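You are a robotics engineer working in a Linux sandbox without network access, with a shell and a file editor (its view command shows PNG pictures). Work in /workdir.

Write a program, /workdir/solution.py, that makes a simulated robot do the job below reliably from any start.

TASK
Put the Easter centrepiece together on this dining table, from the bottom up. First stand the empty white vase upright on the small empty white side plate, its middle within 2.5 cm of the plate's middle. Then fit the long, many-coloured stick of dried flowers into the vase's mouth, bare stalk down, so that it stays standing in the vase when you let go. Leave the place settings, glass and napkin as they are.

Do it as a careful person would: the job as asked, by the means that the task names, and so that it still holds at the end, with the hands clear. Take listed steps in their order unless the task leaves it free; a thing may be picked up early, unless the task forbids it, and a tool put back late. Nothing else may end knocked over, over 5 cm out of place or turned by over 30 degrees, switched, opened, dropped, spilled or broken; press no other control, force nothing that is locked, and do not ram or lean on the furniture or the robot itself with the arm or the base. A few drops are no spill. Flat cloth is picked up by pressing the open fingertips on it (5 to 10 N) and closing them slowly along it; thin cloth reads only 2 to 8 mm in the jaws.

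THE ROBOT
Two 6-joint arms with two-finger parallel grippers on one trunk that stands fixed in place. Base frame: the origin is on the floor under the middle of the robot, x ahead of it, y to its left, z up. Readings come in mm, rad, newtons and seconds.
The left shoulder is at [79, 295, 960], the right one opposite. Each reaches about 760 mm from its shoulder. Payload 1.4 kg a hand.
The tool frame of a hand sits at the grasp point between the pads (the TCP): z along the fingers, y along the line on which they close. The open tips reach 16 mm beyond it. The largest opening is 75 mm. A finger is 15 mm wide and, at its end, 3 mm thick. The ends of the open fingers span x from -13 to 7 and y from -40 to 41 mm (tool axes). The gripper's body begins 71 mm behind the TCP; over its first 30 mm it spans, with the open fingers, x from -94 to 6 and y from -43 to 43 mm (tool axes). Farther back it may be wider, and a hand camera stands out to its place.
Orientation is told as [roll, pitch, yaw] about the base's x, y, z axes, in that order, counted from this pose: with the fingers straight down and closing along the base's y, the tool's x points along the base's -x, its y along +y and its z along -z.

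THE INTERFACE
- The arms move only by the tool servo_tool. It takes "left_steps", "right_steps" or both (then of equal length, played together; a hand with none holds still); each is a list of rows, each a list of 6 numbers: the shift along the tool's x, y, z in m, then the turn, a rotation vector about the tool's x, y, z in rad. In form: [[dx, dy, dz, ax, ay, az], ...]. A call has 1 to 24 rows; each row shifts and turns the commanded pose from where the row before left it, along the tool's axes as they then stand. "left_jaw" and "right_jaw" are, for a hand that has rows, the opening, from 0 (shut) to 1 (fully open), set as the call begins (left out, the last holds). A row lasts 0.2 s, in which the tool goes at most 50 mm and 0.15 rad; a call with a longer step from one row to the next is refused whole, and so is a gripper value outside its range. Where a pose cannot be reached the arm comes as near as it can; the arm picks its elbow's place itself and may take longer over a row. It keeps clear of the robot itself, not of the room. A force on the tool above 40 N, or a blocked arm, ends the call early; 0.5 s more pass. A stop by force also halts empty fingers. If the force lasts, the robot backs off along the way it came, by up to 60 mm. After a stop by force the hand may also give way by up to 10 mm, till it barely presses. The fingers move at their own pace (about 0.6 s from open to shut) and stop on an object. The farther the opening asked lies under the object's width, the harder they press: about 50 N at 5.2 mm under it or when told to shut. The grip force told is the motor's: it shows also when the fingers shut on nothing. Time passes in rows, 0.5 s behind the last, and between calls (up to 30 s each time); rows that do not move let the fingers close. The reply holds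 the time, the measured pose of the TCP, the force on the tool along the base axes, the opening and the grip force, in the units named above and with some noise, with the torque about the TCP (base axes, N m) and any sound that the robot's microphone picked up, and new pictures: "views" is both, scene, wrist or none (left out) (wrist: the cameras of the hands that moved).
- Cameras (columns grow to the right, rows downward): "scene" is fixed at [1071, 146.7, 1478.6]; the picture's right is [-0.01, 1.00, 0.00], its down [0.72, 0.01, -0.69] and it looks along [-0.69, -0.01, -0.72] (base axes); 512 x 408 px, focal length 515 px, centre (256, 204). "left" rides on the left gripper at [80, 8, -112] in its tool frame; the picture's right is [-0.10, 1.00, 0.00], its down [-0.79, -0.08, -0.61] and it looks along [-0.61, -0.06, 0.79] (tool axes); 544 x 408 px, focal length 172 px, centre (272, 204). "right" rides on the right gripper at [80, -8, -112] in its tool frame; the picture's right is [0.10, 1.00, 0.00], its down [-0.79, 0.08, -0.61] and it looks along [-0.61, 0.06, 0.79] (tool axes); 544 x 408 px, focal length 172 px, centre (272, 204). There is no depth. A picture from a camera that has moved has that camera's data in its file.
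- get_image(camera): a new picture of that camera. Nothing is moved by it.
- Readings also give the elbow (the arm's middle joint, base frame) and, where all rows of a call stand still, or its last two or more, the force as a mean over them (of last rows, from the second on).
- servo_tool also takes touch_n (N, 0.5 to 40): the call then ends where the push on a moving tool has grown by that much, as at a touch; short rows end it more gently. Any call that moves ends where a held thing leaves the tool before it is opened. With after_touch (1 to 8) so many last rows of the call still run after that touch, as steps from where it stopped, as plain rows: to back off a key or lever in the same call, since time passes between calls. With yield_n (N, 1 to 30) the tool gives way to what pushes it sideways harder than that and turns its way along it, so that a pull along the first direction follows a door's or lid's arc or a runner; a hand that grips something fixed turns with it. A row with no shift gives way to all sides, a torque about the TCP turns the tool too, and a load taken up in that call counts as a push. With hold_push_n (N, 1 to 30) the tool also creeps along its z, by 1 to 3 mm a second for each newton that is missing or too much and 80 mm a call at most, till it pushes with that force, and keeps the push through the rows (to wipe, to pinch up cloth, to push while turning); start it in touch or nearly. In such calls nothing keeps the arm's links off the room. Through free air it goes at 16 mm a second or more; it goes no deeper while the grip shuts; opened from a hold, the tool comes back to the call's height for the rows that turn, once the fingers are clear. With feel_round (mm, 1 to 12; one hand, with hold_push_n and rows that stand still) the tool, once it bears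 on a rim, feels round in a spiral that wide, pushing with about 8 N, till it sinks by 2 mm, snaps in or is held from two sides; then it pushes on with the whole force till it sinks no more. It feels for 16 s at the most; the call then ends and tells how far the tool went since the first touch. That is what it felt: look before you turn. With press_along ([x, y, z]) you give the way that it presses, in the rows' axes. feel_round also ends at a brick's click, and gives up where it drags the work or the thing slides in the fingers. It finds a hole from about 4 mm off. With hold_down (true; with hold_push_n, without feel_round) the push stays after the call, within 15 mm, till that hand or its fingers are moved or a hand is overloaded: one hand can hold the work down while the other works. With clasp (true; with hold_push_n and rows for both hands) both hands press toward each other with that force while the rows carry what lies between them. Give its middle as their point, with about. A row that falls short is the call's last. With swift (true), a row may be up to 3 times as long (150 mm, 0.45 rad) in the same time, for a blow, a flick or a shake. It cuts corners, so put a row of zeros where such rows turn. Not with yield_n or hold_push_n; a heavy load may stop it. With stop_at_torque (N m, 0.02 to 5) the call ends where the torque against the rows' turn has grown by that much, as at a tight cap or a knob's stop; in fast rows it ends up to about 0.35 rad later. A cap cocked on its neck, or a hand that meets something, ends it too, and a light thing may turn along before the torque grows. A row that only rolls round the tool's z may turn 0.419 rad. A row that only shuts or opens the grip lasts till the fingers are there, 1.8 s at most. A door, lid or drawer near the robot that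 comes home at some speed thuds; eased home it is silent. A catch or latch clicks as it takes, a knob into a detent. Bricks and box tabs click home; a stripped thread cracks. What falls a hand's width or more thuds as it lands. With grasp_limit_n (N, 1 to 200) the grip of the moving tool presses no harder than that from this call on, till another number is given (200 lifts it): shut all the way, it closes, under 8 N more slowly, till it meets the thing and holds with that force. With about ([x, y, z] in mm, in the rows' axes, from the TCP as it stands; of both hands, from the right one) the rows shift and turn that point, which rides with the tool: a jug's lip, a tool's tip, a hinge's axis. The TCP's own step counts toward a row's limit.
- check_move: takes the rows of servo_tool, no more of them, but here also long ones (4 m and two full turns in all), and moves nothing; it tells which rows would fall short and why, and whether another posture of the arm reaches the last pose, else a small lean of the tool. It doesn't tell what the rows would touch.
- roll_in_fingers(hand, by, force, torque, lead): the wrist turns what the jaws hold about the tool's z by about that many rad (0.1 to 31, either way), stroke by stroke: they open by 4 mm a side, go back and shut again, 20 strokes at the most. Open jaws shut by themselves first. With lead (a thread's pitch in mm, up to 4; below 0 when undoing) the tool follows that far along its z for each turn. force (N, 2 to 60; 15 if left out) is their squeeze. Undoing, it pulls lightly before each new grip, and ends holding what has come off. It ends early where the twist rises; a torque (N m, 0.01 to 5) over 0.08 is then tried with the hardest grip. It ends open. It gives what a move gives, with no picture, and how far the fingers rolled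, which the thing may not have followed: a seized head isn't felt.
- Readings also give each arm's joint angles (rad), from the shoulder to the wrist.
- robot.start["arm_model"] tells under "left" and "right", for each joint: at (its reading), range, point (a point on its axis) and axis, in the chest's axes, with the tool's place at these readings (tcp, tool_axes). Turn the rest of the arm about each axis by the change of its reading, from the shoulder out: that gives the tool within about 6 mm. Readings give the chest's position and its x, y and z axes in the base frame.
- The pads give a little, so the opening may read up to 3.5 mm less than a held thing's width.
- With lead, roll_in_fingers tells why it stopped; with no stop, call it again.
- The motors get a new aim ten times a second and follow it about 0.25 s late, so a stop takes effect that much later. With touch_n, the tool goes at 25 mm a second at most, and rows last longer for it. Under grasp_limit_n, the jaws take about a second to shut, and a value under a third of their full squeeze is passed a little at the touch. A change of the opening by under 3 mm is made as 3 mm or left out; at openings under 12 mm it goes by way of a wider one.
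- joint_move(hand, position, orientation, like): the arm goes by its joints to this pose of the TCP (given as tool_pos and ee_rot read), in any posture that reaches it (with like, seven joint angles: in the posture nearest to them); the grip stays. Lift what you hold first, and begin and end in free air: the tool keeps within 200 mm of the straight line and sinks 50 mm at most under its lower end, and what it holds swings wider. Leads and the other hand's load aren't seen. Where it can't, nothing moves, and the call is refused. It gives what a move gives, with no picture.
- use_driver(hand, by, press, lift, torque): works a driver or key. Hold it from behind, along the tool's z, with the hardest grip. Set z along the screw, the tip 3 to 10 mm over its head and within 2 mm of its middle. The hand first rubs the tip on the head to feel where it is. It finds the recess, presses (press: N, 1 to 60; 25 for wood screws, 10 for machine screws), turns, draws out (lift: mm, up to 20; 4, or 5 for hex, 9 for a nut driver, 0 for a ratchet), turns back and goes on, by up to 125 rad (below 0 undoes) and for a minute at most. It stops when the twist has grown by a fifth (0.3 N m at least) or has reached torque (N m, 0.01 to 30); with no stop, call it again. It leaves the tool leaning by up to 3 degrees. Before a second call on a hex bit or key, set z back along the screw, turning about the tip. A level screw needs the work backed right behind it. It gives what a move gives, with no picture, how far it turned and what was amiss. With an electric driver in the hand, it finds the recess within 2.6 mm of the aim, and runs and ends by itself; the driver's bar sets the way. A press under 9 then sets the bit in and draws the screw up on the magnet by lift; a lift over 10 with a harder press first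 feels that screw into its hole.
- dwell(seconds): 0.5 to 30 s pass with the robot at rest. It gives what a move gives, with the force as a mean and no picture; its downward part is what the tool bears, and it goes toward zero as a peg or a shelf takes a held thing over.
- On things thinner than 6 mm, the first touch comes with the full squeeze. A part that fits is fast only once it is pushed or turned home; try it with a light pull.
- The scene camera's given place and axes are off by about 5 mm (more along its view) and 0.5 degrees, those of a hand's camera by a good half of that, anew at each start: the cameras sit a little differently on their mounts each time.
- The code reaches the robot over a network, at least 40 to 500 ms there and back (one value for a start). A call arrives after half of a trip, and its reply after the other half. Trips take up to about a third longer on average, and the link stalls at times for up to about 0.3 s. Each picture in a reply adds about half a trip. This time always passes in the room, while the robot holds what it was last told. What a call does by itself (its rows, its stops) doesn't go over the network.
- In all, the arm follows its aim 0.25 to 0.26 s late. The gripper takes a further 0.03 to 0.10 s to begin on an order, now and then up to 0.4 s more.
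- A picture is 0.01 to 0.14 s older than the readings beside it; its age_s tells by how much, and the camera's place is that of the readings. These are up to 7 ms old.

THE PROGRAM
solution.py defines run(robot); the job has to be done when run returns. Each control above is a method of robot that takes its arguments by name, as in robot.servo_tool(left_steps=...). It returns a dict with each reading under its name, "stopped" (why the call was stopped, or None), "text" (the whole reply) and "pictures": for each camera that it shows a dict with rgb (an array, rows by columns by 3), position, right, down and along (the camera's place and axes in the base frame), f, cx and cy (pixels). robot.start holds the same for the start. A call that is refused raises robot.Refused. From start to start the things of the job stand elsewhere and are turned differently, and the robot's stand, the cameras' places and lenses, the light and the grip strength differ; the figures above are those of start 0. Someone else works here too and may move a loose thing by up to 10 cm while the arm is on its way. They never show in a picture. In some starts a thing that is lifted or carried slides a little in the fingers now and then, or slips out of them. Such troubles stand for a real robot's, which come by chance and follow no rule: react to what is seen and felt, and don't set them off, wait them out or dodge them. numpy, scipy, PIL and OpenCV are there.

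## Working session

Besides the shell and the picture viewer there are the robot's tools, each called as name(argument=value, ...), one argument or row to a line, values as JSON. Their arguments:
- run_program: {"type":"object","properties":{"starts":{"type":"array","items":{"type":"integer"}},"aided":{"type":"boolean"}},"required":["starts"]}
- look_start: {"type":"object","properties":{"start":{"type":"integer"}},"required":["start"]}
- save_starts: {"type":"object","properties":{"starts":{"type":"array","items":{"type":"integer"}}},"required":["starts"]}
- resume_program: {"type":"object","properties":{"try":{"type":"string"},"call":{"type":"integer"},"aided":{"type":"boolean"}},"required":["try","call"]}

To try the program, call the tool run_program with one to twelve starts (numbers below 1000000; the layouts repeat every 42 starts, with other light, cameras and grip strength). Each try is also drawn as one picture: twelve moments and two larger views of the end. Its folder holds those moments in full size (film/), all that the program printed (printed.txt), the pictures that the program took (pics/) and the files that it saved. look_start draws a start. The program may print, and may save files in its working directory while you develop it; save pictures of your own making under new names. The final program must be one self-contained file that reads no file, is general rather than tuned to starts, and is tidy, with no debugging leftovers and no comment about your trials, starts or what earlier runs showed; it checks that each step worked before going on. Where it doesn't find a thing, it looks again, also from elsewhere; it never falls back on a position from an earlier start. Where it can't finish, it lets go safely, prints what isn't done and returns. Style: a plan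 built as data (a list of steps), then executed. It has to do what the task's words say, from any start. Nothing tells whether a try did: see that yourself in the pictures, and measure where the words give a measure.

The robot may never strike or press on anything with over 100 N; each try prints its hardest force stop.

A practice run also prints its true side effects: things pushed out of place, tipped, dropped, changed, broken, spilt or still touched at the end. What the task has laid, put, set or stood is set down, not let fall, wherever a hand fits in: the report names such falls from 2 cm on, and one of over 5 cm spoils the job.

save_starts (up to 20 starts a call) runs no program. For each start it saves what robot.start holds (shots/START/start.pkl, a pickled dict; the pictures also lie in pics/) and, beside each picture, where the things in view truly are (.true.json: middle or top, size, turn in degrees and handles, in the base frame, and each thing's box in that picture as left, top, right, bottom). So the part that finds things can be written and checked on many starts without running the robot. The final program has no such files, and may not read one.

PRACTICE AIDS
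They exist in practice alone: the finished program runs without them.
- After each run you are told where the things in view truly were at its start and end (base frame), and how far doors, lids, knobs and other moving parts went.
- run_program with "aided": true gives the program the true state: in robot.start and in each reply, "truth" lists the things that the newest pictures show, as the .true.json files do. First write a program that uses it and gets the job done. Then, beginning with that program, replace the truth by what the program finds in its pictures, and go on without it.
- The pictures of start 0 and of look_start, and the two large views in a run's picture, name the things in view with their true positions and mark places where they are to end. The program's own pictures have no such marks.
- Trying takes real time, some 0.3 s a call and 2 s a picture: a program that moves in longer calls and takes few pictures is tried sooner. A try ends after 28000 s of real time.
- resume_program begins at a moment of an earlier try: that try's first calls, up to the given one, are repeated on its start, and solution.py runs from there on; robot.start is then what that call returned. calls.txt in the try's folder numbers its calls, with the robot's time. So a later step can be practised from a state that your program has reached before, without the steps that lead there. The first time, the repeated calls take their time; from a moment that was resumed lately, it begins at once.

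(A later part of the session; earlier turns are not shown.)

```bash
cd /workdir && cat src/f_planning.py
```

```text
# ------------------------------------------------------------------ planning

ROOMY, TIGHT = 45.0, 12.0
PLINTH_FRONT, PLINTH_TOP = 155.0, 880.0
MAST = [0, 0, 50, 0, 2000, 0]
# Balls that cover the hand, in the tool frame: x, y, z, radius. A finger's y counts from its pad.
FINGER_BALLS = np.array([[0, 2, 8, 8], [-8, 5, -14, 13], [-14, 10, -40, 20], [-65, 13, -55, 26]])
BODY_BALLS = np.array([[-12, -25, -75, 21], [-12, 25, -75, 21], [-75, -25, -75, 22], [-75, 25, -75, 22],
                       [-44, 0, -110, 30], [-44, 0, -150, 30], [-44, 0, -185, 32], [-95, 0, -170, 40],
                       [25, 0, -125, 8], [55, 0, -125, 8], [87, 0, -123, 18]])
# Balls on the upper arm, the forearm and the wrist: link, share of its length, radius.
LINK_BALLS = ((0, 0.4, 50), (0, 0.7, 50), (1, 0, 55), (1, 0.25, 55), (1, 0.5, 50), (1, 0.75, 45), (2, 0, 42), (2, 1, 38))
# Balls along a thing's axis: distance from its foot or tip, radius.
AXIS_BALLS = {Vase: np.array([[50, 52], [85, 53], [110, 53]]),
              Stick: np.array([[s, 5 if s < 110 else STICK_RADIUS] for s in np.linspace(5, 345, 15)])}

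HOVER, NEAR, WITHDRAW = 95.0, 40.0, 90.0
VASE_CARRY, PINCH_OPENING, PINCH_WIDTH = 40.0, 52.0, 14.0
STICK_LIFT, STICK_OPENING, DRAG_OPENING = 105.0, 52.0, 46.0
# The stick's way into the vase: its lean, its tip's offset towards the lean, its tip's height over the foot.
INSERTION = ((np.radians(12), -5, 160), (np.radians(18), -18, 70), (np.radians(27), -33, VASE_FLOOR + 2))


def with_radius(centres, radius):
    return np.concatenate([centres, np.broadcast_to(radius, centres.shape[:-1])[..., None]], -1)


def in_base(pose, points):
    return pose.position[..., None, :] + points @ np.swapaxes(pose.rotation, -1, -2)


def thing_balls(thing):
    (origin, axis), (places, radii) = thing, AXIS_BALLS[type(thing)].T
    return with_radius(origin[..., None, :] + places[:, None] * axis[..., None, :], radii)


def arm_balls(base, joints, opening):
    """The balls of the fingers, and those of the rest of the arm."""
    places, pose = skeleton(base, joints)
    fingers = np.vstack([(FINGER_BALLS + [0, opening / 2, 0, 0]) * [1, sign, 1, 1] for sign in (-1, 1)])
    links = np.stack([with_radius(places[k] + share * (places[k + 1] - places[k]), radius)
                      for k, share, radius in LINK_BALLS], -2)
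    fingers, body = (with_radius(in_base(pose, balls[:, :3]), balls[:, 3]) for balls in (fingers, BODY_BALLS))
    return fingers, np.concatenate([body, links], -2)


def columns_of(thing):
    """A thing as upright columns: x, y, radius, bottom, top, rounding."""
    if isinstance(thing, Vase):
        return [[*(thing.foot + VASE_HEIGHT * thing.axis)[:2], VASE_RADIUS, 0, thing.foot[2] + VASE_HEIGHT, 0]]
    if isinstance(thing, Stick):
        return ball_columns(thing_balls(thing))
    if isinstance(thing, Napkin):
        inward = heading(thing.heading)
        wings = [NAPKIN_WING[0] * inward + sign * NAPKIN_WING[1] * np.cross(UP, inward) for sign in (-1, 1)]
        return ([[*(thing.fold + t * wing)[:2], 4, 0, TABLE + (1 - t) * NAPKIN_HEIGHT, 0]
                 for wing in wings for t in np.linspace(0, 0.9, 6)]
                + [[*(thing.fold + GLASS_OFFSET * inward)[:2], GLASS_RADIUS, 0, TABLE + GLASS_HEIGHT, 0]])
    return [[*thing[:2], PLATE_RADIUS, 0, TABLE + PLATE_HEIGHT, 0]]


def ball_columns(balls):
    return [[x, y, 0, z, z, radius] for x, y, z, radius in balls]


class Room:
    """One arm among the things, the other arm and the robot's own stand. Gaps are in mm."""

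    def __init__(self, arm, other, things):
        self.arm = arm
        self.columns = np.array([MAST, *ball_columns(np.vstack(arm_balls(other.base, other.joints, 0)) + [0, 0, 0, 20]),
                                 *(column for thing in things for column in columns_of(thing))], np.float32)

    def gap(self, balls, floor):
        x, y, z, radius = np.moveaxis(balls.astype(np.float32), -1, 0)
        gap = np.minimum(z - floor, np.hypot(np.maximum(x - PLINTH_FRONT, 0), np.maximum(z - PLINTH_TOP, 0)))
        for cx, cy, size, bottom, top, rounding in self.columns:
            out, off = np.sqrt((x - cx) ** 2 + (y - cy) ** 2) - size, np.maximum(z - top, bottom - z)
            gap = np.minimum(gap, np.sqrt(np.maximum(out, 0) ** 2 + np.maximum(off, 0) ** 2)
                             + np.minimum(np.maximum(out, off), 0) - rounding)
        return (gap - radius).min(-1)

    def arm_gap(self, joints, opening, held=None, floors=(SETTINGS_TOP, SETTINGS_TOP)):
        """The least gap around the arm and what it holds; nearness to a joint's limit counts as a small gap."""
        gap = np.minimum(600 * self.arm.margin(joints), 3 * ROOMY)
        fingers, rest = arm_balls(self.arm.base, joints[gap > -ROOMY], opening)
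        gaps = [gap[gap > -ROOMY], self.gap(fingers, floors[0]), self.gap(rest, floors[1])]
        if held is not None:
            balls = thing_balls(held)
            centres = in_base(forward(self.arm.base, joints[gap > -ROOMY]), balls[:, :3])
            gaps.append(self.gap(with_radius(centres, balls[:, 3]), floors[0]))
        gap[gap > -ROOMY] = np.min(gaps, axis=0)
        return gap

    def pose_gap(self, poses, opening):
        """The least gap over several poses of a hand that may come down to the table."""
        return np.min([self.arm_gap(self.arm.solve(pose), opening, floors=(0, TABLE + 20)) for pose in poses], axis=0)


def raised(pose, height):
    return Pose(pose.position + height * UP, pose.rotation)


def hovering(pose, height):
    """Over a pose, and drawn back the more the fingers tilt."""
    return Pose(pose.position + height * (UP - 0.42 * pose.rotation[..., 2] * [1, 1, 0]), pose.rotation)


def approach_poses(pose):
    return [hovering(pose, HOVER), hovering(pose, NEAR), pose]


def withdrawn(pose):
    return Pose(pose.position - WITHDRAW * pose.rotation[..., 2], pose.rotation)


def pick(arrays, index):
    return type(arrays)(*(a[index] for a in arrays))


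def hand_pose(held, point, attitude):
    """The tool's pose that has a held thing's foot or tip at this point and its axis along the attitude's z."""
    origin, axis = held
    side = unit(np.array([0.0, 1.0, 0.0]) - axis * axis[..., 1:2])
    rotation = attitude @ np.stack([np.cross(side, axis), side, axis], -2)
    return Pose(point - apply(rotation, origin), rotation)


def clear_path(start, goal, spread, gaps):
    """The straight way between two sets of numbers, bent as little as keeps it clear."""
    t, spread = np.linspace(0, 1, 21)[:, None], np.tile(spread, 2)

    def paths(x):
        once, twice = np.split(x[:, None], 2, axis=-1)
        return start + t * (goal - start) + np.sin(np.pi * t) * once + np.sin(2 * np.pi * t) * twice

    def score(x, _):
        return -(np.maximum(ROOMY - gaps(paths(x)), 0) ** 2).mean(1) - 3 * ((x / spread) ** 2).sum(1)

    for scale, samples in ((1, 96), (2.5, 400)):
        path = paths(maximise(score, 0 * spread, scale * spread, rounds=9, samples=samples)[0][None])
        gap = gaps(path)[0]
        if gap.min() > min(2 * TIGHT, gap[0] - 3, gap[-1] - 3):
            return path[0, 1:]
    raise Setback("no clear way")


def plan_route(room, goal, opening, held=None):
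    path = clear_path(room.arm.joints, goal, np.array([0.15, 0.2, 0.25, 0.25, 0.25, 0.25]),
                      lambda joints: room.arm_gap(joints, opening, held))
    return path[::-1][::int(np.clip(1.4 / np.abs(path - path[-1]).max(), 1, 20))][::-1]


def plan_post(room, targets, scene, shunned):
    """Joint angles at which a hand's camera sees the targets and the arm hinders neither work nor the scene camera."""
    arm = room.arm
    sights = unit(scene - targets)

    def score(joints, _=None):
        pose = forward(arm.base, joints)
        eye = Eye(pose.position + pose.rotation @ arm.mount.position, arm.mount.axes @ pose.rotation.transpose(0, 2, 1))
        u, v = np.moveaxis(arm.lens.project(eye, targets[None]) / [arm.lens.width, arm.lens.height], -1, 0)
        seen = ramp(np.min([u, 1 - u, v, 0.43 - v], axis=0), -0.15, 0.04).mean(1)
        balls = np.concatenate(arm_balls(arm.base, joints, 0), -2)[..., None, :]
        offsets, radius = balls[..., :3] - targets, balls[..., 3]
        hindrance = [(length(offsets[..., :2]) - radius).min((1, 2)) - 230,
                     (np.sign(arm.base[1]) * balls[..., 1] - radius).min((1, 2)) - 220,
                     (length(offsets - sights * dot(offsets, sights)) - radius).min((1, 2)) - 50,
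                     2 * (room.arm_gap(joints, FULL_OPENING) - 90), eye.position[:, 2] - 1030,
                     *(length(eye.position - place) - 150 for place in shunned)]
        return (300 * seen - 0.15 * length(eye.position[:, None] - targets).mean(1) + np.minimum(hindrance, 0).sum(0)
                - 4 * length(joints - arm.joints))

    seeds = np.random.default_rng(0).uniform([-1.3, -1.2, 0.6, -1.3, -1.3, -1.5], [1.3, 0.8, 2.6, 1.3, 1.3, 1.5], (3000, 6))
    values = score(seeds)
    joints, best = max((maximise(score, seeds[k], np.full(6, 0.15), rounds=8, samples=120)
                        for k in np.argsort(-values)[:3]), key=lambda found: found[1])
    return joints if best > score(arm.joints[None])[0] + 15 else None


# The vase is pinched by its wall, at the side, with the fingers tilted as much as the reach needs.

def rim_pinches():
    """The vase in the tool's frame for each pinch, and how awkward that pinch is."""
    tilts = np.r_[degrees(27, 75, 3), np.radians([75, 75])]
    depths = np.r_[np.interp(tilts[:-2], np.radians([30, 45, 58, 66, 75]), [27, 23, 17, 13, 8]), 5, 2]
    side, k = grid([-1, 1], np.arange(len(tilts)))
    tilt, depth = tilts[k], depths[k]
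    ahead = (7 / np.cos(tilt) + depth * np.tan(tilt) - 13) / 2
    to_tool = FINGERS_DOWN @ turn(1, tilt)
    foot = apply(to_tool, -vector(ahead, side * (VASE_RADIUS - PINCH_WIDTH / 2), VASE_HEIGHT - depth))
    return Vase(foot, to_tool @ UP), 80 * (tilt - np.radians(42)) ** 2 + 5 * np.maximum(8 - depth, 0)


def best_yaws(room, held, foot):
    """For each hold of the vase: the best heading for the hand with the vase at this place, and its merit."""
    swivel = degrees(-90, 90, 7.5)
    yaws = bearing(foot - room.arm.base) + swivel
    pose = hand_pose(Vase(held.foot[:, None], held.axis[:, None]), foot, turn(2, yaws))
    gaps = room.pose_gap(approach_poses(pose), PINCH_OPENING)
    merits = np.where(gaps > TIGHT, np.minimum(gaps, ROOMY) - 8 * swivel ** 2, -np.inf)
    return yaws[merits.argmax(1)], merits.max(1)


def plan_pinch(room, vase, spot):
    """Merit, hold and the hand's heading for taking the vase to a spot.

    A vase that seems just too far off is tried all the same, since the arm's reach is only known well from close by.
    """
    held, awkward = rim_pinches()
    leaving = best_yaws(room, held, spot.foot)[1]
    for shortfall in range(0, 40, 5):
        yaws, taking = best_yaws(room, held, vase.foot - shortfall * heading(bearing(vase.foot - room.arm.base)))
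        merits = taking + leaving - awkward - 5 * shortfall
        if np.isfinite(merits.max()):
            break
    return merits.max(), pick(held, merits.argmax()), yaws[merits.argmax()]


def plan_carry(room, held, foot, yaw):
    """The way of the upright vase from where it hangs to this place and heading."""
    arm = room.arm
    start = np.r_[in_base(arm.pose, held.foot[None])[0], bearing(arm.pose.rotation[:, 1]) - np.pi / 2]
    start[3] = yaw + (start[3] - yaw + np.pi) % (2 * np.pi) - np.pi

    def joints(x):
        return arm.solve(hand_pose(held, x[..., :3], turn(2, x[..., 3])))

    def gaps(x):
        pose = forward(arm.base, joints(x))
        balls = thing_balls(Vase(x[..., :3], np.broadcast_to(UP, pose.position.shape)))
        return np.minimum(room.arm_gap(joints(x), 0), room.gap(balls, TABLE) + 15)

    return joints(clear_path(start, np.r_[foot, yaw], np.array([20, 20, 8, 0.25]), gaps))


# The stick is taken across its flowers, from above, with the fingertips just over the table. The bare stalk would snap.

StickGrip = namedtuple("StickGrip", "held spin place")


def stick_grips(places):
    """Grips at these distances from the tip, with the hand either way round, leaning and rolled."""
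    place, way, lean, roll = grid(places, [-1, 1], degrees(-20, 30, 10), degrees(-20, 20, 10))
    along = vector(way * np.cos(lean), 0, -np.sin(lean))
    below = 16 * np.cos(lean) + 6.5 * np.abs(np.sin(lean)) + STICK_OPENING / 2 * np.abs(np.sin(roll)) + 3 - STICK_RADIUS
    held = Stick(vector(0, 0, below / np.cos(lean)) - place[:, None] * along, along)
    return StickGrip(held, roll + np.pi * (way > 0), place), 25 * np.abs(roll) + 10 * np.abs(lean - 0.2)


def grip_at(grips, k):
    return StickGrip(pick(grips.held, k), grips.spin[k], grips.place[k])


def grip_pose(grip, stick):
    lean = np.arccos(stick.along[2])
    return hand_pose(grip.held, stick.tip, turn(2, bearing(stick.along)) @ turn(1, lean) @ turn(2, grip.spin))


def insertion_poses(held, vase, azimuth, twist):
    return [hand_pose(held, vase.foot + offset * heading(azimuth) + height * UP,
                      turn(2, azimuth) @ turn(1, lean) @ turn(2, twist)) for lean, offset, height in INSERTION]


def plan_insertion(room, held, vase, joints, middle):
    """Merit, the way that the stick will lean and the hand's twist about it.

    The pose is near the given joint angles, and the stick leans towards the table's middle, where it is safe to fall.
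    """
    azimuth, twist = grid(degrees(0, 345, 15), degrees(0, 345, 15))
    poses = insertion_poses(held, vase, azimuth, twist)
    gaps = room.pose_gap([*poses, withdrawn(poses[-1])], FULL_OPENING)
    awkward = 6 * length(room.arm.solve(poses[0]) - joints) - 8 * np.cos(azimuth - bearing(middle - vase.foot))
    merits = np.where(gaps > TIGHT, np.minimum(gaps, ROOMY) - awkward, -np.inf)
    return merits.max(), azimuth[merits.argmax()], twist[merits.argmax()]


def plan_stick_pick(room, stick, vase, middle):
    """Merit and grip for lifting the stick, best at its point of balance, and standing it in the vase."""
    grips, awkward = stick_grips([182, 205, 228, 257, 289])
    pose = grip_pose(grips, stick)
    gaps = room.pose_gap([*approach_poses(pose), hovering(pose, STICK_LIFT)], STICK_OPENING)
    awkward = awkward + 0.4 * np.abs(grips.place - STICK_BALANCE)
    merits = np.where(gaps > 1.5 * TIGHT, np.minimum(gaps, ROOMY) - awkward, -np.inf)
    best = -np.inf, None
    for rank, k in enumerate(np.argsort(-merits)[:min(24, np.isfinite(merits).sum())]):
        if rank >= 5 and np.isfinite(best[0]):
            break
        grip = grip_at(grips, k)
        lifted = room.arm.solve(hovering(grip_pose(grip, stick), STICK_LIFT))
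        merit = merits[k] + plan_insertion(room, grip.held, vase, lifted, middle)[0]
        best = max(best, (merit, grip), key=lambda plan: plan[0])
    return best


def slid(stick, distance):
    return Stick(stick.tip - distance * stick.along, stick.along)


def free_run(room, views, stick, way):
    """How far the stick can slide towards its tip (1) or its head (-1)."""
    reach = np.arange(25.0, 300.0, 10.0)
    points = slid(stick, way * reach[:, None] - STICK_LENGTH * (way < 0)).tip
    free = bare_runner(views, points) & (room.gap(with_radius(points, TIGHT)[:, None], 0) > 0)
    return np.append(reach[~free], reach[-1])[0] - reach[0]


def plan_stick_drag(room, stick, distance):
    """Merit, grip and length of the best stroke that draws the stick along itself, at most by this distance."""
    grips, awkward = stick_grips([124, 140, 160, 196, 226, 257, 289])
    gaps, best = np.inf, (-np.inf, None, 0)
    for stroke in np.linspace(0, distance, 1 + int(abs(distance) / 15)):
        gaps = np.minimum(gaps, room.pose_gap(approach_poses(grip_pose(grips, slid(stick, stroke))), DRAG_OPENING))
        merits = np.where(gaps > TIGHT / 2, abs(stroke) + 2 * np.minimum(gaps, ROOMY) - awkward, -np.inf)
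        if abs(stroke) > 25:
            best = max(best, (merits.max(), grip_at(grips, merits.argmax()), stroke), key=lambda plan: plan[0])
    return best
```

```bash
cd /workdir && cat src/g_job.py
```

```text
# ------------------------------------------------------------------- the job

WORK_CENTRE, WORK_REACH, MOVED_REACH = np.array([550.0, 80.0]), 420, 130
# How far the vase may be off the plate's middle and lean: what is aimed at, and what will do at a pinch.
WELL_PLACED, PLACED = (12.0, np.radians(4.5)), (19.0, np.radians(9))
ATTEMPTS, SEARCHES, PLACINGS = 16, 5, 3

# How a thing is held: the jaws' force, the widths that they can read, and how far it can swivel and slide in them.
Hold = namedtuple("Hold", "force widths swivel slide")
HOLDS = {"vase": Hold(200, (2.5, 26), 0.4, 16), "stick": Hold(2.5, (12, 40), 1.2, 32)}
DEEP_PINCH = 7.5  # a pinch that spans the wall's curve reads at least this width
FIRM_GRIP, LEVER_GRIP = 3.2, 0.013  # N on the stick, and N more for each mm off its point of balance


class Job:
    """What is known of the table, and the steps that work on it."""

    def __init__(self, robot):
        self.robot, self.rig = robot, Rig()
        self.arms = {side: Arm(robot, side, self.rig) for side in BASES}
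        self.things, self.seen, self.views, self.overviews = {}, set(), [], []
        self.calibrated, self.placings = {"scene"}, 0
        self.arm = self.holding = self.held = self.grip = self.pose_for = self.middle = None
        self.yaw = self.azimuth = self.twist = 0.0

    # Looking

    def take_pictures(self):
        reply = self.robot.servo_tool(left_steps=[STILL], right_steps=[STILL], views="both")
        for arm in self.arms.values():
            arm.reply = reply
            self.rig.doubt(arm.side, arm.read_joints())
        self.views = [View(camera, shot, self.arms[camera].read_joints() if camera in self.arms else None)
                      for camera, shot in reply["pictures"].items()]
        self.rig.place(self.views)

    def search_area(self, name):
        if name not in self.seen:
            return WORK_CENTRE, WORK_REACH
        return KINDS[name].numbers(self.things[name])[:2], MOVED_REACH

    def locate(self, views):
        """The things that are not in a hand and that one picture at least shows well."""
        found = {"plate": locate_plate(views, *self.search_area("plate"))[0]}
        if self.holding != "vase":
            vase = locate_vase(views, *self.search_area("vase"))[0]
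            on_plate = length(vase.foot - found["plate"]) < PLATE_RADIUS
            found["vase"] = locate_vase_on_plate(views, vase.foot)[0] if on_plate else vase
        if self.holding != "stick":
            sticks = [locate_lying_stick(views)] + ([locate_standing_stick(views, found["vase"])] if "vase" in found else [])
            found["stick"] = max(sticks, key=lambda stick: stick[1])[0]
        self.ratings = {name: np.round([KINDS[name].fit(view, view.eye, thing, 1)[0] for view in views], 2).tolist() for name, thing in found.items()}
        return {name: thing for name, thing in found.items()
                if any(KINDS[name].fit(view, view.eye, thing, 1)[0] > KINDS[name].least for view in views)}

    def look(self):
        """Updates the things and the calibration from new pictures."""
        self.take_pictures()
        seen = self.locate([view for view in self.views if view.camera in self.calibrated])
        marks = {name: thing for name, thing in seen.items() if name != "stick" or thing.along[2] == 0}
        for view in self.views:
            if marks and view.camera in self.arms:
                self.rig.align(view, marks)
        sightings = [sight(view, name, thing) for view in self.views for name, thing in marks.items()]
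        sightings = [s for s in sightings if s.rating > KINDS[s.name].least]
        if sightings:
            seen.update(self.rig.learn(sightings, marks))
            self.calibrated.update(s.view.camera for s in sightings)
        self.rig.place(self.views)
        self.things.update(seen)
        self.seen = set(seen)

    def room(self, arm, **changes):
        """The room around an arm, without what is held and with some things put elsewhere or left out."""
        other = next(other for other in self.arms.values() if other is not arm)
        things = {**self.things, **changes, self.holding: None}
        return Room(arm, other, [thing for thing in things.values() if thing is not None])

    def find_napkin(self):
        """The napkin stands in the hands' way; it is looked for until two looks together leave no doubt."""
        if "plate" in self.things and (len(self.overviews) < 6 or "napkin" not in self.things):
            self.overviews = self.overviews[-6:] + self.views
            self.rig.place(self.overviews)
            napkin = locate_napkin(self.overviews, self.things["plate"], 300)
            if napkin:
                self.things["napkin"] = napkin

    def take_posts(self, shunned):
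        """Takes both hands clear of the work, to where their cameras see it; tells whether one moved."""
        targets = np.vstack([np.atleast_2d(KINDS[name].marks(thing) if name in KINDS else thing.fold + 80 * UP)
                             for name, thing in self.things.items()] or [vector(*WORK_CENTRE, TABLE)])
        scene, moved = np.array(self.robot.start["pictures"]["scene"]["position"], float), False
        for arm in sorted(self.arms.values(), key=lambda arm: arm is not self.arm):
            room = self.room(arm)
            post = plan_post(room, targets, scene, shunned)
            if post is not None:
                arm.opening, moved = FULL_OPENING, True
                arm.follow(plan_route(room, post, FULL_OPENING))
        self.arm = None
        return moved

    def survey(self):
        """Finds all things with the hands clear of them, from other places if need be."""
        shunned = []
        self.look()
        self.find_napkin()
        for _ in range(SEARCHES):
            if self.take_posts(shunned) or shunned:
                self.look()
                self.find_napkin()
            missing = sorted(set(KINDS) - self.seen | {"napkin"} - set(self.things))
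            if not missing:
                self.middle = runner_middle(next(view for view in self.views if view.camera == "scene"), self.things["plate"])
                return
            shunned = shunned[-4:] + [view.eye.position[0] for view in self.views if view.camera in self.arms]
        raise DeadEnd("not in sight: " + ", ".join(missing))

    def spot(self):
        return Vase(self.things["plate"] + PLATE_WELL * UP, UP)

    def vase_is_on_plate(self):
        vase, fussy = self.things["vase"], self.placings < PLACINGS and not self.stick_is_in_vase()
        offset, lean = WELL_PLACED if fussy else PLACED
        middle = vase.foot + VASE_HEIGHT / 2 * vase.axis
        return length((middle - self.things["plate"])[:2]) < offset and vase.axis[2] > np.cos(lean)

    def stick_is_in_vase(self):
        return self.things["stick"].along[2] > 0.7

    # Moves that both things need

    def approach(self, name, opening):
        """Brings the open fingers around a thing, looking twice on the way down."""
        arm, planned = self.arm, self.pose_for(self.things[name])
        arm.opening = opening
        arm.follow(plan_route(self.room(arm), arm.solve(hovering(planned, HOVER)), opening))
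        for height in (NEAR, 0):
            self.look()
            pose = self.pose_for(self.things[name])
            if name not in self.seen or length(pose.position - planned.position) > 25:
                raise Setback(f"the {name} is no longer where it was")
            if not height:
                arm.move(hovering(pose, 0.8 * NEAR), SLOW)
            arm.move(hovering(pose, height), STEADY if height else SLOW)
        arm.settle()
        if length(arm.miss()) > 9:
            raise Setback(f"the fingers did not get around the {name}")

    def close_on(self, name):
        hold = HOLDS[name]
        self.arm.set_jaws(0, hold.force)
        if not hold.widths[0] < self.arm.read("width") < hold.widths[1]:
            raise Setback(f"the fingers missed the {name}")
        self.holding, self.arm.trail = name, [self.arm.aim]

    def check_hold(self):
        """Looks at the room and at how the thing sits in the fingers; gives where it is."""
        arm, name = self.arm, self.holding
        self.look()
        if arm.read("width") < HOLDS[name].widths[0]:
            raise Setback(f"the {name} has slipped out of the fingers")
        held, offset, rating = locate_held(self.views, arm.side, KINDS[name].fit, arm.pose, self.held, HOLDS[name])
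        if rating < 0.6 * KINDS[name].least:
            raise Setback(f"it cannot be seen how the {name} sits in the fingers")
        self.held = held
        self.rig.shift(arm.side, offset)
        return carried(arm.pose, held)

    def release(self, opening):
        arm = self.arm
        self.things[self.holding], self.holding = carried(arm.pose, self.held), None
        if arm.weight:
            arm.bear(0, arm.load_point)
        arm.set_jaws(opening)

    def rise(self):
        """Lifts the open hand off what it has let go."""
        arm = self.arm
        for goal in approach_poses(arm.goal)[1::-1]:
            arm.move_towards(goal)

    def back_out(self):
        """After a setback: puts back what is held and lifts the hand clear."""
        arm, name = self.arm, self.holding
        self.seen, self.holding = set(), None
        if arm is None:
            return
        if name:
            arm.set_jaws(0, HOLDS[name].force)
            if arm.read("width") > HOLDS[name].widths[0]:
                arm.follow([aim + arm.misreading for aim in arm.trail[::-1]], STEADY)
        arm.bear(0, arm.load_point)
        if arm.opening == 0:
            arm.set_jaws(PINCH_OPENING)
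        if arm.pose.position[2] < TABLE + NAPKIN_HEIGHT + NEAR:
            self.rise()

    # The vase

    def reach_for_vase(self):
        (merit, self.held, self.yaw), self.arm = max(
            ((plan_pinch(self.room(arm, vase=None), self.things["vase"], self.spot()), arm) for arm in self.arms.values()),
            key=lambda plan: plan[0][0])
        if not np.isfinite(merit):
            raise Setback("no hand can take the vase to the plate")
        self.pose_for = lambda vase: hand_pose(self.held, vase.foot, swing(UP, vase.axis) @ turn(2, self.yaw))
        self.approach("vase", PINCH_OPENING)

    def pinch_vase(self):
        arm = self.arm
        self.close_on("vase")
        for _ in range(2):
            if arm.read("width") < DEEP_PINCH:
                arm.set_jaws(PINCH_OPENING)
                self.rig.shift(arm.side, 5 * UP)
                arm.move(self.pose_for(self.things["vase"]), SLOW)
                self.close_on("vase")

    def lift_vase(self):
        arm = self.arm
        arm.bear(VASE_WEIGHT, self.held.foot + 0.45 * VASE_HEIGHT * self.held.axis)
        arm.move(hovering(arm.goal, TABLE + VASE_CARRY - self.things["vase"].foot[2]), SLOW)
        self.check_hold()

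    def carry_vase(self):
        arm = self.arm
        for _ in range(4):
            room, spot = self.room(arm), self.spot()
            (self.yaw,), (merit,) = best_yaws(room, Vase(self.held.foot[None], self.held.axis[None]), spot.foot)
            if not np.isfinite(merit):
                raise Setback("the vase cannot be stood on the plate in this hold")
            arm.follow(plan_carry(room, self.held, spot.foot + (VASE_CARRY - PLATE_WELL) * UP, self.yaw), STEADY)
            arm.settle()
            vase = self.check_hold()
            if "plate" in self.seen and length((vase.foot - self.spot().foot)[:2]) < 15 and vase.axis[2] > np.cos(0.1):
                return
        raise Setback("the vase did not get over the plate")

    def set_vase_down(self):
        arm, pose = self.arm, self.pose_for(self.spot())
        arm.move(raised(pose, 20), SLOW)
        arm.settle()
        arm.move(raised(pose, -3), SLOW)
        self.release(PINCH_OPENING)
        self.placings += 1
        self.rise()

    # The stick

    def best_pick(self, stick):
        """Merit, grip and hand for taking the stick to the vase."""
        return max(((*plan_stick_pick(self.room(arm, stick=None), stick, self.things["vase"], self.middle), arm)
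                    for arm in self.arms.values()), key=lambda plan: plan[0])

    def take_stick(self, opening):
        self.held = self.grip.held
        self.pose_for = lambda stick: grip_pose(self.grip, stick)
        self.approach("stick", opening)
        self.close_on("stick")

    def firm_up_grip(self):
        """A higher force limit would crush the flowers, so the jaws close anew until they stop at a firm grip."""
        arm = self.arm
        for slack in np.linspace(5, 9, 6):
            if arm.read("finger_force") > FIRM_GRIP + LEVER_GRIP * abs(self.grip.place - STICK_BALANCE):
                return
            arm.set_jaws(arm.read("width") + slack)
            self.close_on("stick")

    def best_drag(self):
        """Merit, grip, stroke and hand for drawing the stick along itself to a better place for lifting it."""
        stick, rooms = self.things["stick"], [self.room(arm, stick=None) for arm in self.arms.values()]
        inward = (stick.tip + STICK_BALANCE * stick.along - self.middle) @ stick.along
        slides = [way * far for way in (1, -1) for far in np.arange(30, free_run(rooms[0], self.views, stick, way), 30)]
        goal = max([0, *slides], key=lambda slide: self.best_pick(slid(stick, slide))[0] - 0.15 * abs(slide - inward)
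                   + 15 * (slide == 0))
        return max(((*plan_stick_drag(room, stick, goal), room.arm) for room in rooms), key=lambda plan: plan[0])

    def draw_stick_inward(self):
        """Draws the stick away from the table's edge and from its neighbours, so that it can be taken in the middle."""
        for _ in range(3):
            merit, self.grip, stroke, arm = self.best_drag()
            if not np.isfinite(merit):
                return
            self.arm = arm
            self.take_stick(DRAG_OPENING)
            drawn = self.pose_for(slid(self.things["stick"], stroke))
            for pose in (raised(arm.goal, 4), raised(drawn, 4), raised(drawn, 1)):
                arm.move(pose, SLOW)
            self.release(DRAG_OPENING)
            self.rise()
            self.survey()

    def lift_stick(self):
        merit, self.grip, self.arm = self.best_pick(self.things["stick"])
        if not np.isfinite(merit):
            raise Setback("the stick lies where no hand can take it")
        self.take_stick(STICK_OPENING)
        self.firm_up_grip()
        pose = self.arm.goal
        self.arm.move(hovering(pose, NEAR), SLOW)
        self.arm.move_towards(hovering(pose, STICK_LIFT))
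        self.check_hold()

    def raise_stick_over_vase(self):
        arm = self.arm
        for _ in range(5):
            room, vase = self.room(arm), self.things["vase"]
            merit, self.azimuth, self.twist = plan_insertion(room, self.held, vase, arm.joints, self.middle)
            if not np.isfinite(merit) or not self.vase_is_on_plate():
                raise Setback("the stick cannot be stood in the vase")
            arm.follow(plan_route(room, arm.solve(self.insertion()[0]), 0, self.held), STEADY)
            self.check_hold()
            if "vase" in self.seen and length(self.insertion()[0].position - arm.pose.position) < 25:
                return
        raise Setback("the stick did not get over the vase")

    def insertion(self):
        return insertion_poses(self.held, self.things["vase"], self.azimuth, self.twist)

    def stand_stick_in_vase(self):
        arm, (over, inside, leaning) = self.arm, self.insertion()
        arm.move(over, SLOW)
        arm.move(inside, SLOW)
        tip = self.check_hold().tip - self.things["vase"].foot
        if length(tip[:2]) > VASE_BORE or tip[2] > VASE_HEIGHT:
            raise Setback("the stalk did not go into the vase")
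        arm.move(self.insertion()[-1], SLOW)
        self.release(FULL_OPENING)
        arm.move_towards(withdrawn(arm.goal))


Goal = namedtuple("Goal", "wording reached steps")
PLAN = [
    Goal("stand the vase on the side plate", Job.vase_is_on_plate,
         [Job.reach_for_vase, Job.pinch_vase, Job.lift_vase, Job.carry_vase, Job.set_vase_down]),
    Goal("stand the flower stick in the vase", Job.stick_is_in_vase,
         [Job.draw_stick_inward, Job.lift_stick, Job.raise_stick_over_vase, Job.stand_stick_in_vase]),
]


def run(robot):
    job, pending, upset = Job(robot), PLAN, False
    for attempt in range(ATTEMPTS + 1):
        try:
            if upset:
                job.back_out()
            upset = False
            job.survey()
            pending = [goal for goal in PLAN if not goal.reached(job)]
            if not pending or attempt == ATTEMPTS:
                break
            for step in pending[0].steps:
                step(job)
        except (Setback, robot.Refused) as setback:
            print("Setback:", setback)
            upset = True
        except DeadEnd as dead_end:
            print("Giving up:", dead_end)
            break
    for goal in pending:
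        print("Not done:", goal.wording)
```

```bash
cd /workdir && cat src/c_vision.py
```

```text
# -------------------------------------------------------------------- vision

EDGE_BINS = 12
UNSEEN = 0.25
# Colour name: hue range in degrees, least saturation, least brightness.
COLOURS = {"runner": (135, 195, 0.18, 10), "purple": (240, 300, 0.2, 25), "magenta": (320, 358, 0.42, 25),
           "leaf": (65, 120, 0.35, 15), "straw": (26, 56, 0.24, 55), "daffodil": (25, 56, 0.62, 45)}

Eye = namedtuple("Eye", "position axes")


def ramp(x, low, high):
    return np.clip((x - low) / (high - low), 0, 1)


def in_camera(eye, points):
    return (points - eye.position[:, None]) @ eye.axes.transpose(0, 2, 1)


class View:
    """A picture as colour maps and directed edges, with the camera that took it."""

    def __init__(self, camera, shot, joints=None):
        self.camera, self.joints = camera, joints
        self.told = self.eye = Eye(np.array([shot["position"]], float),
                                   np.array([[shot["right"], shot["down"], shot["along"]]], float))
        self.focal, self.centre = float(shot["f"]), np.array([shot["cx"], shot["cy"]], float) - 0.5
        image = self.white_balanced(np.asarray(shot["rgb"], np.float32)[..., :3])
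        self.height, self.width = image.shape[:2]
        hue, saturation, value = cv2.split(cv2.cvtColor(cv2.GaussianBlur(image, (0, 0), 0.8), cv2.COLOR_RGB2HSV))
        self.maps = {name: ramp(hue, low - 5, low + 5) * ramp(hue, high + 5, high - 5)
                     * ramp(saturation, least - 0.05, least + 0.05) * ramp(value, 0.8 * dim, 1.2 * dim)
                     for name, (low, high, least, dim) in COLOURS.items()}
        self.maps["pale"] = ramp(saturation, 0.28, 0.18) * ramp(value, 55, 80)
        self.maps["dark"] = ramp(value, 60, 35) * (1 - self.maps["runner"])
        robot = (value < 55) & (saturation * value < 9)
        self.hidden = cv2.dilate(cv2.morphologyEx(robot.astype(np.uint8), cv2.MORPH_OPEN, np.ones((7, 7))),
                                 np.ones((5, 5))) > 0
        self.edges = self.edge_distances(image.mean(2))
        self.blurred = {}

    @staticmethod
    def white_balanced(image):
        brightness, top = image.mean(2), image.max(2)
        greyish = (np.ptp(image, axis=2) < 0.3 * top) & (top < 250) & (top > 5)
        if greyish.sum() < 100:
            return image
        white = np.median(image[greyish & (brightness >= np.percentile(brightness[greyish], 70))], axis=0)
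        return image * (200 / white)

    def edge_distances(self, grey):
        """For each way that an edge can brighten: the distance to the nearest such edge of something pale."""
        smooth = cv2.GaussianBlur(grey, (0, 0), 0.9)
        dx, dy = (cv2.Sobel(smooth, cv2.CV_32F, *order) for order in ((1, 0), (0, 1)))
        edges = cv2.Canny((4 * dx).astype(np.int16), (4 * dy).astype(np.int16), 60, 130, L2gradient=True) > 0
        edges &= (cv2.dilate(self.maps["pale"], np.ones((5, 5))) > 0.5) & ~self.hidden
        way = np.arctan2(dy, dx)
        return np.array([cv2.distanceTransform((~(edges & (np.cos(way - a) > 0.9))).astype(np.uint8), cv2.DIST_L2, 5)
                         for a in np.arange(EDGE_BINS) * 2 * np.pi / EDGE_BINS])

    def project(self, eye, points):
        local = in_camera(eye, points)
        return self.centre + self.focal * local[..., :2] / np.maximum(local[..., 2:], 1e-3)

    def on_level(self, pixels, z):
        """Where the rays through these pixels meet a level plane."""
        (position,), (axes,) = self.eye
        rays = np.c_[(pixels - self.centre) / self.focal, np.ones(len(pixels))] @ axes
        return position + rays * ((z - position[2]) / np.minimum(rays[:, 2:], -1e-3))

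    def indices(self, pixels):
        column = np.clip(pixels[..., 0] + 0.5, 0, self.width - 1).astype(np.intp)
        row = np.clip(pixels[..., 1] + 0.5, 0, self.height - 1).astype(np.intp)
        return row, column, (column > 0) & (column < self.width - 1) & (row > 0) & (row < self.height - 1)

    def colour(self, name, pixels, blur):
        blur = max(0.5, round(2 * blur) / 2)
        if (name, blur) not in self.blurred:
            self.blurred[name, blur] = cv2.GaussianBlur(self.maps[name], (0, 0), blur)
        flat = np.clip(pixels, -50, 5000).reshape(len(pixels), -1, 2).astype(np.float32)
        return cv2.remap(self.blurred[name, blur], flat, None, cv2.INTER_LINEAR).reshape(pixels.shape[:-1])

    def trace(self, eye, line, blur, darker=0.0):
        """How well each piece of a line lies on an edge that is brighter on its left."""
        pixels = self.project(eye, line)
        step = np.diff(pixels, axis=1)
        row, column, inside = self.indices(pixels[:, 1:] - step / 2)
        way = np.rint(np.arctan2(-step[..., 0], step[..., 1]) * (EDGE_BINS / 2 / np.pi)).astype(np.intp)
        fit = 1 / (1 + (self.edges[way % EDGE_BINS, row, column] / blur) ** 2)
        if darker:
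            other = self.edges[(way + EDGE_BINS // 2) % EDGE_BINS, row, column]
            fit = np.maximum(fit, darker / (1 + (other / blur) ** 2))
        return np.where(inside & ~self.hidden[row, column], fit, UNSEEN)


def circle(centre, front, side, radius, angles):
    return centre[:, None] + radius * (np.cos(angles)[..., None] * front[:, None]
                                       + np.sin(angles)[..., None] * side[:, None])


def vase_fit(view, eye, vase, blur):
    """Rates upright or leaning vases by the two edges of the rim, the outline and the pale body."""
    foot, axis = np.broadcast_arrays(*vase, eye.position)[:2]
    to_eye = eye.position - foot
    level = to_eye - axis * dot(to_eye, axis)
    front = unit(level)
    side = np.cross(axis, front)
    mouth, whole = foot + VASE_HEIGHT * axis, np.linspace(0, 2 * np.pi, 29)
    half = np.arccos(np.clip(VASE_RADIUS / np.maximum(length(level), 1), 0, 1))[:, None]
    low, high = (circle(centre, front, side, radius, half * np.array([-1, 1]))
                 for centre, radius in ((foot, VASE_FOOT), (mouth, VASE_RADIUS)))
    flanks = low[:, :, None] + np.linspace(0.08, 0.97, 10)[:, None] * (high - low)[:, :, None]
    base = circle(foot + 4 * axis, front, side, VASE_FOOT, 0.9 * half * np.linspace(-1, 1, 13))
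    edges = np.concatenate([
        view.trace(eye, circle(mouth, front, side, VASE_RADIUS, whole), blur, 0.6),
        view.trace(eye, circle(mouth, front, side, VASE_BORE, -whole), blur),
        view.trace(eye, flanks[:, 0, ::-1], blur, 0.7),
        view.trace(eye, flanks[:, 1], blur, 0.7),
        view.trace(eye, base, blur, 0.7)], axis=1)
    body = np.concatenate([circle(foot + z * axis, front, side, VASE_RADIUS, 0.6 * half * np.linspace(-1, 1, 4))
                           for z in (20, 60, 100)], axis=1)
    return edges.mean(1) - 0.5 * view.colour("runner", view.project(eye, body), 1).mean(1)


def plate_fit(view, eye, centre, blur):
    """Rates side plates by their outline and their plain pale face."""
    centre = np.broadcast_arrays(centre, eye.position)[0] + PLATE_HEIGHT * UP
    front, side, whole = np.eye(3)[:1], np.eye(3)[1:2], np.linspace(0, 2 * np.pi, 49)
    outline = view.trace(eye, circle(centre, front, side, PLATE_RADIUS, whole), blur + 0.5)
    face, around = (view.project(eye, circle(centre, front, side, PLATE_RADIUS + gap, whole[::3])) for gap in (-12, 8))
    return (0.8 * outline.mean(1) - 0.5 * view.colour("runner", face, 1).mean(1)
            + 0.2 * view.colour("runner", around, 1).mean(1))


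def stick_fit(view, eye, stick, blur):
    """Rates sticks by each band's colour on them against that colour beside them; from the head's end, petals look dark."""
    tip, along = np.broadcast_arrays(*stick, eye.position)[:2]
    to_eye = eye.position - tip
    front = unit(to_eye - along * dot(to_eye, along))
    side = np.cross(along, front)
    end_on = 0.7 * ramp(dot(unit(to_eye - STICK_BALANCE * along), along), 0.5, 0.75)[..., None] * (along[:, 2:, None] > 0.5)
    total = weights = 0
    for name, start, end, radius in STICK_BANDS:
        count = int((end - start) / 7)
        places = start + (np.arange(count) + 0.5) * (end - start) / count
        across = np.array([[0.65, -0.75], [1, 0], [0.65, 0.75], [0, -1 - 5 / radius], [0, 1 + 5 / radius]]) * radius
        section = across[:, :1] * front[:, None] + across[:, 1:] * side[:, None]
        points = (tip[:, None] + places[:, None] * along[:, None])[:, :, None] + section[:, None]
        pixels = view.project(eye, points.reshape(len(tip), -1, 3)).reshape(len(tip), count, 5, 2)
        seen = view.colour(name, pixels, blur)
        if start and end_on.any():
            seen = np.maximum(seen, end_on * view.colour("dark", pixels, blur))
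        weight = 0.6 if name == "straw" else 1.0
        total = total + weight * (seen[..., :3].mean(2) - seen[..., 3:].mean(2)).sum(1)
        weights += weight * count
    return total / weights


def napkin_fit(view, eye, napkin, blur):
    """Rates standing napkins by the daffodils on their wings and the runner around their feet."""
    fold, inward = napkin.fold[:, None], heading(napkin.heading)[:, None]
    across = np.cross(UP, inward)
    wings = [NAPKIN_WING[0] * inward + sign * NAPKIN_WING[1] * across for sign in (-1, 1)]

    def mean(name, places):
        out, up = np.array(places).T[..., None]
        points = np.concatenate([fold + out * wing + up * NAPKIN_HEIGHT * UP for wing in wings], axis=1)
        return view.colour(name, view.project(eye, points), blur).mean(1)

    printed = [(a, b) for a in (0.2, 0.3, 0.4, 0.5, 0.6) for b in (0.12, 0.22, 0.32, 0.42, 0.52) if a + b < 0.86]
    border = [(a, b) for a in np.linspace(0.04, 0.85, 8) for b in (0.04, 0.92 - a)] + [(0.04, b) for b in (0.3, 0.6)]
    outside = [(a, b) for a in np.linspace(0, 1, 8) for b in (-0.07, 1.08 - a)]
    return (mean("daffodil", printed) - mean("daffodil", outside)
            - 0.7 * mean("runner", border) + 0.5 * mean("runner", outside))


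def blur_at(progress, coarse):
    return coarse ** (1 - progress)


def best_of(rate, seeds, spread, coarse=3.0, keep=3, apart=30.0):
    """Refines the most promising seeds that lie apart; gives (parameters, rating) pairs, best first."""
    values = np.concatenate([rate(seeds[k:k + 2000], coarse) for k in range(0, len(seeds), 2000)])
    found = []
    for _ in range(keep):
        seed = seeds[values.argmax()]
        found.append(maximise(lambda x, progress: rate(x, blur_at(progress, coarse)), seed, spread,
                              rounds=4 + len(spread)))
        values = np.where(length(seeds[:, :2] - seed[:2]) < apart, -np.inf, values)
        if not np.isfinite(values.max()):
            break
    return sorted(found, key=lambda f: -f[1])


def jointly(fit, views, thing, blur):
    return np.mean([fit(view, view.eye, thing, blur) for view in views], axis=0)


def spots(centre, reach, step):
    offsets = np.arange(-reach, reach + step / 2, step)
    points = np.stack(grid(offsets, offsets), -1)
    return centre[:2] + points[length(points) <= 1.01 * reach]


def tinted_pixels(view, name, count):
    pixels = np.argwhere(view.maps[name] > 0.6)[:, ::-1]
    return pixels[np.linspace(0, len(pixels) - 1, min(count, len(pixels))).astype(int)].astype(float)


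def locate_vase(views, centre, reach):
    def vase(x):
        return Vase(vector(x[..., 0], x[..., 1], TABLE), UP)
    x, rating = best_of(lambda x, blur: jointly(vase_fit, views, vase(x), blur), spots(centre, reach, 6), [4, 4])[0]
    return vase(x), rating


def locate_vase_on_plate(views, centre):
    """Off the plate's middle the vase leans, with one side of its foot on the rising rim."""
    def vase(x):
        axis = unit(vector(x[..., 2], x[..., 3], 1))
        height = TABLE + PLATE_WELL + VASE_FOOT * length(axis[..., :2])
        return Vase(vector(x[..., 0] - VASE_HEIGHT * axis[..., 0], x[..., 1] - VASE_HEIGHT * axis[..., 1], height), axis)
    mouths, leans = spots(centre, 18, 3), spots(np.zeros(2), 0.16, 0.08)
    mouth, lean = grid(np.arange(len(mouths)), np.arange(len(leans)))
    x, rating = best_of(lambda x, blur: jointly(vase_fit, views, vase(x), blur), np.c_[mouths[mouth], leans[lean]],
                        [3, 3, 0.04, 0.04], keep=2, apart=6)[0]
    return vase(x), rating


def locate_plate(views, centre, reach):
    def plate(x):
        return vector(x[..., 0], x[..., 1], TABLE)
    x, rating = best_of(lambda x, blur: jointly(plate_fit, views, plate(x), blur), spots(centre, reach, 7), [4, 4])[0]
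    return plate(x), rating


def lying_stick(x):
    """From the place of its point of balance and its heading."""
    along = heading(x[..., 2])
    return Stick(vector(x[..., 0], x[..., 1], TABLE + STICK_RADIUS) - STICK_BALANCE * along, along)


def lying_seeds(view):
    seeds = [np.zeros((1, 3))]
    for name, start, end, _ in STICK_BANDS[1:4]:
        places = view.on_level(tinted_pixels(view, name, 25), TABLE + 1.5 * STICK_RADIUS)
        index, angle = grid(np.arange(len(places)), degrees(0, 354, 6))
        seeds.append(np.c_[(places[index] + (STICK_BALANCE - (start + end) / 2) * heading(angle))[:, :2], angle])
    return np.concatenate(seeds)


def locate_lying_stick(views):
    x, rating = best_of(lambda x, blur: jointly(stick_fit, views, lying_stick(x), blur),
                        np.concatenate([lying_seeds(view) for view in views]), [6, 6, 0.05], keep=2, apart=15)[0]
    return lying_stick(x), rating


def locate_standing_stick(views, vase):
    def stick(x):
        return Stick(vase.foot + vector(x[..., 0], x[..., 1], VASE_FLOOR), unit(vector(x[..., 2], x[..., 3], 1)))
    azimuth, offset = grid(degrees(0, 355, 5), np.linspace(-38, 22, 9))
    way = heading(azimuth)[:, :2]
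    seeds = np.c_[offset[:, None] * way, ((VASE_BORE - STICK_RADIUS - offset) / VASE_HEIGHT)[:, None] * way]
    x, rating = best_of(lambda x, blur: jointly(stick_fit, views, stick(x), blur), seeds, [5, 5, 0.04, 0.04], keep=2)[0]
    return stick(x), rating


def locate_held(views, side, fit, pose, held, play):
    """Where a thing lies in the tool's frame after it may have swivelled and slid, and how far off the hand is.

    The hand's own camera shows the first; the other two show both together.
    """
    spread = np.r_[0.025, play.swivel / 8, 0.025, play.slide / 5, 1.5, play.slide / 5, 5, 5, 5]

    def moved(x):
        turned = spin(x[..., :3])
        return type(held)(apply(turned, held[0] + x[..., 3:6]), turned @ held[1])

    def ratings(x, blur):
        origin, axis = carried(pose, moved(x))
        return np.array([fit(view, view.eye, type(held)(origin + x[:, 6:] * (view.camera != side), axis), blur)
                         for view in views])

    swivel, slide = grid(np.arange(-play.swivel, play.swivel, 0.03), np.linspace(-play.slide, play.slide, 9))
    seeds = np.c_[np.outer(swivel, [0, 1, 0]), np.outer(slide, held[1]), np.zeros((len(slide), 3))]
    x, _ = best_of(lambda x, blur: ratings(x, blur).mean(0) - 0.006 * np.log1p((x / spread) ** 2).sum(1),
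                   seeds, spread * [1, 0.5, 1, 1, 1, 1, 1, 1, 1], coarse=5, keep=2, apart=0.1)[0]
    locate_held.last = np.round(ratings(x[None], 1)[:, 0], 2), np.round(x[:3], 2), np.round(x[3:])
    return moved(x), x[6:], ratings(x[None], 1).max()


def locate_napkin(views, centre, reach):
    """The standing napkin near a place, or None where the pictures leave it in doubt."""
    def napkin(x):
        return Napkin(vector(x[..., 0], x[..., 1], TABLE), x[..., 2])
    places = np.concatenate([view.on_level(tinted_pixels(view, "daffodil", 100), TABLE + 50) for view in views])
    places = places[length(places[:, :2] - centre[:2]) < reach]
    if not len(places):
        return None
    index, angle, sign = grid(np.arange(0, len(places), 1 + len(places) // 200), degrees(0, 345, 15), [-1, 1])
    wing = NAPKIN_WING[0] * heading(angle) + (sign * NAPKIN_WING[1])[:, None] * heading(angle + np.pi / 2)
    seeds = np.c_[(places[index] - 0.35 * wing)[:, :2], angle]
    (best, rating), *others = best_of(lambda x, blur: jointly(napkin_fit, views, napkin(x), blur + 0.5), seeds,
                                      [10, 10, 0.15], keep=8, apart=30)
    rivals = [value for x, value in others if length(x[:2] - best[:2]) > 30 or np.cos(x[2] - best[2]) < 0.9]
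    locate_napkin.last = best, rating, rivals[:1]
    return napkin(best) if rating > 1.12 * max(rivals + [0.12]) else None


def bare_runner(views, points):
    """Whether some picture shows nothing but the runner under each point."""
    points = (points * [1, 1, 0] + TABLE * UP)[None]
    return np.max([view.colour("runner", view.project(view.eye, points), 1)[0] for view in views], axis=0) > 0.5


def runner_middle(view, plate):
    """The middle of the free runner around the plate: a place well away from the table's edges."""
    places = vector(*spots(plate, 450, 20).T, TABLE)
    return np.vstack([plate, places[bare_runner([view], places)]]).mean(0)
```

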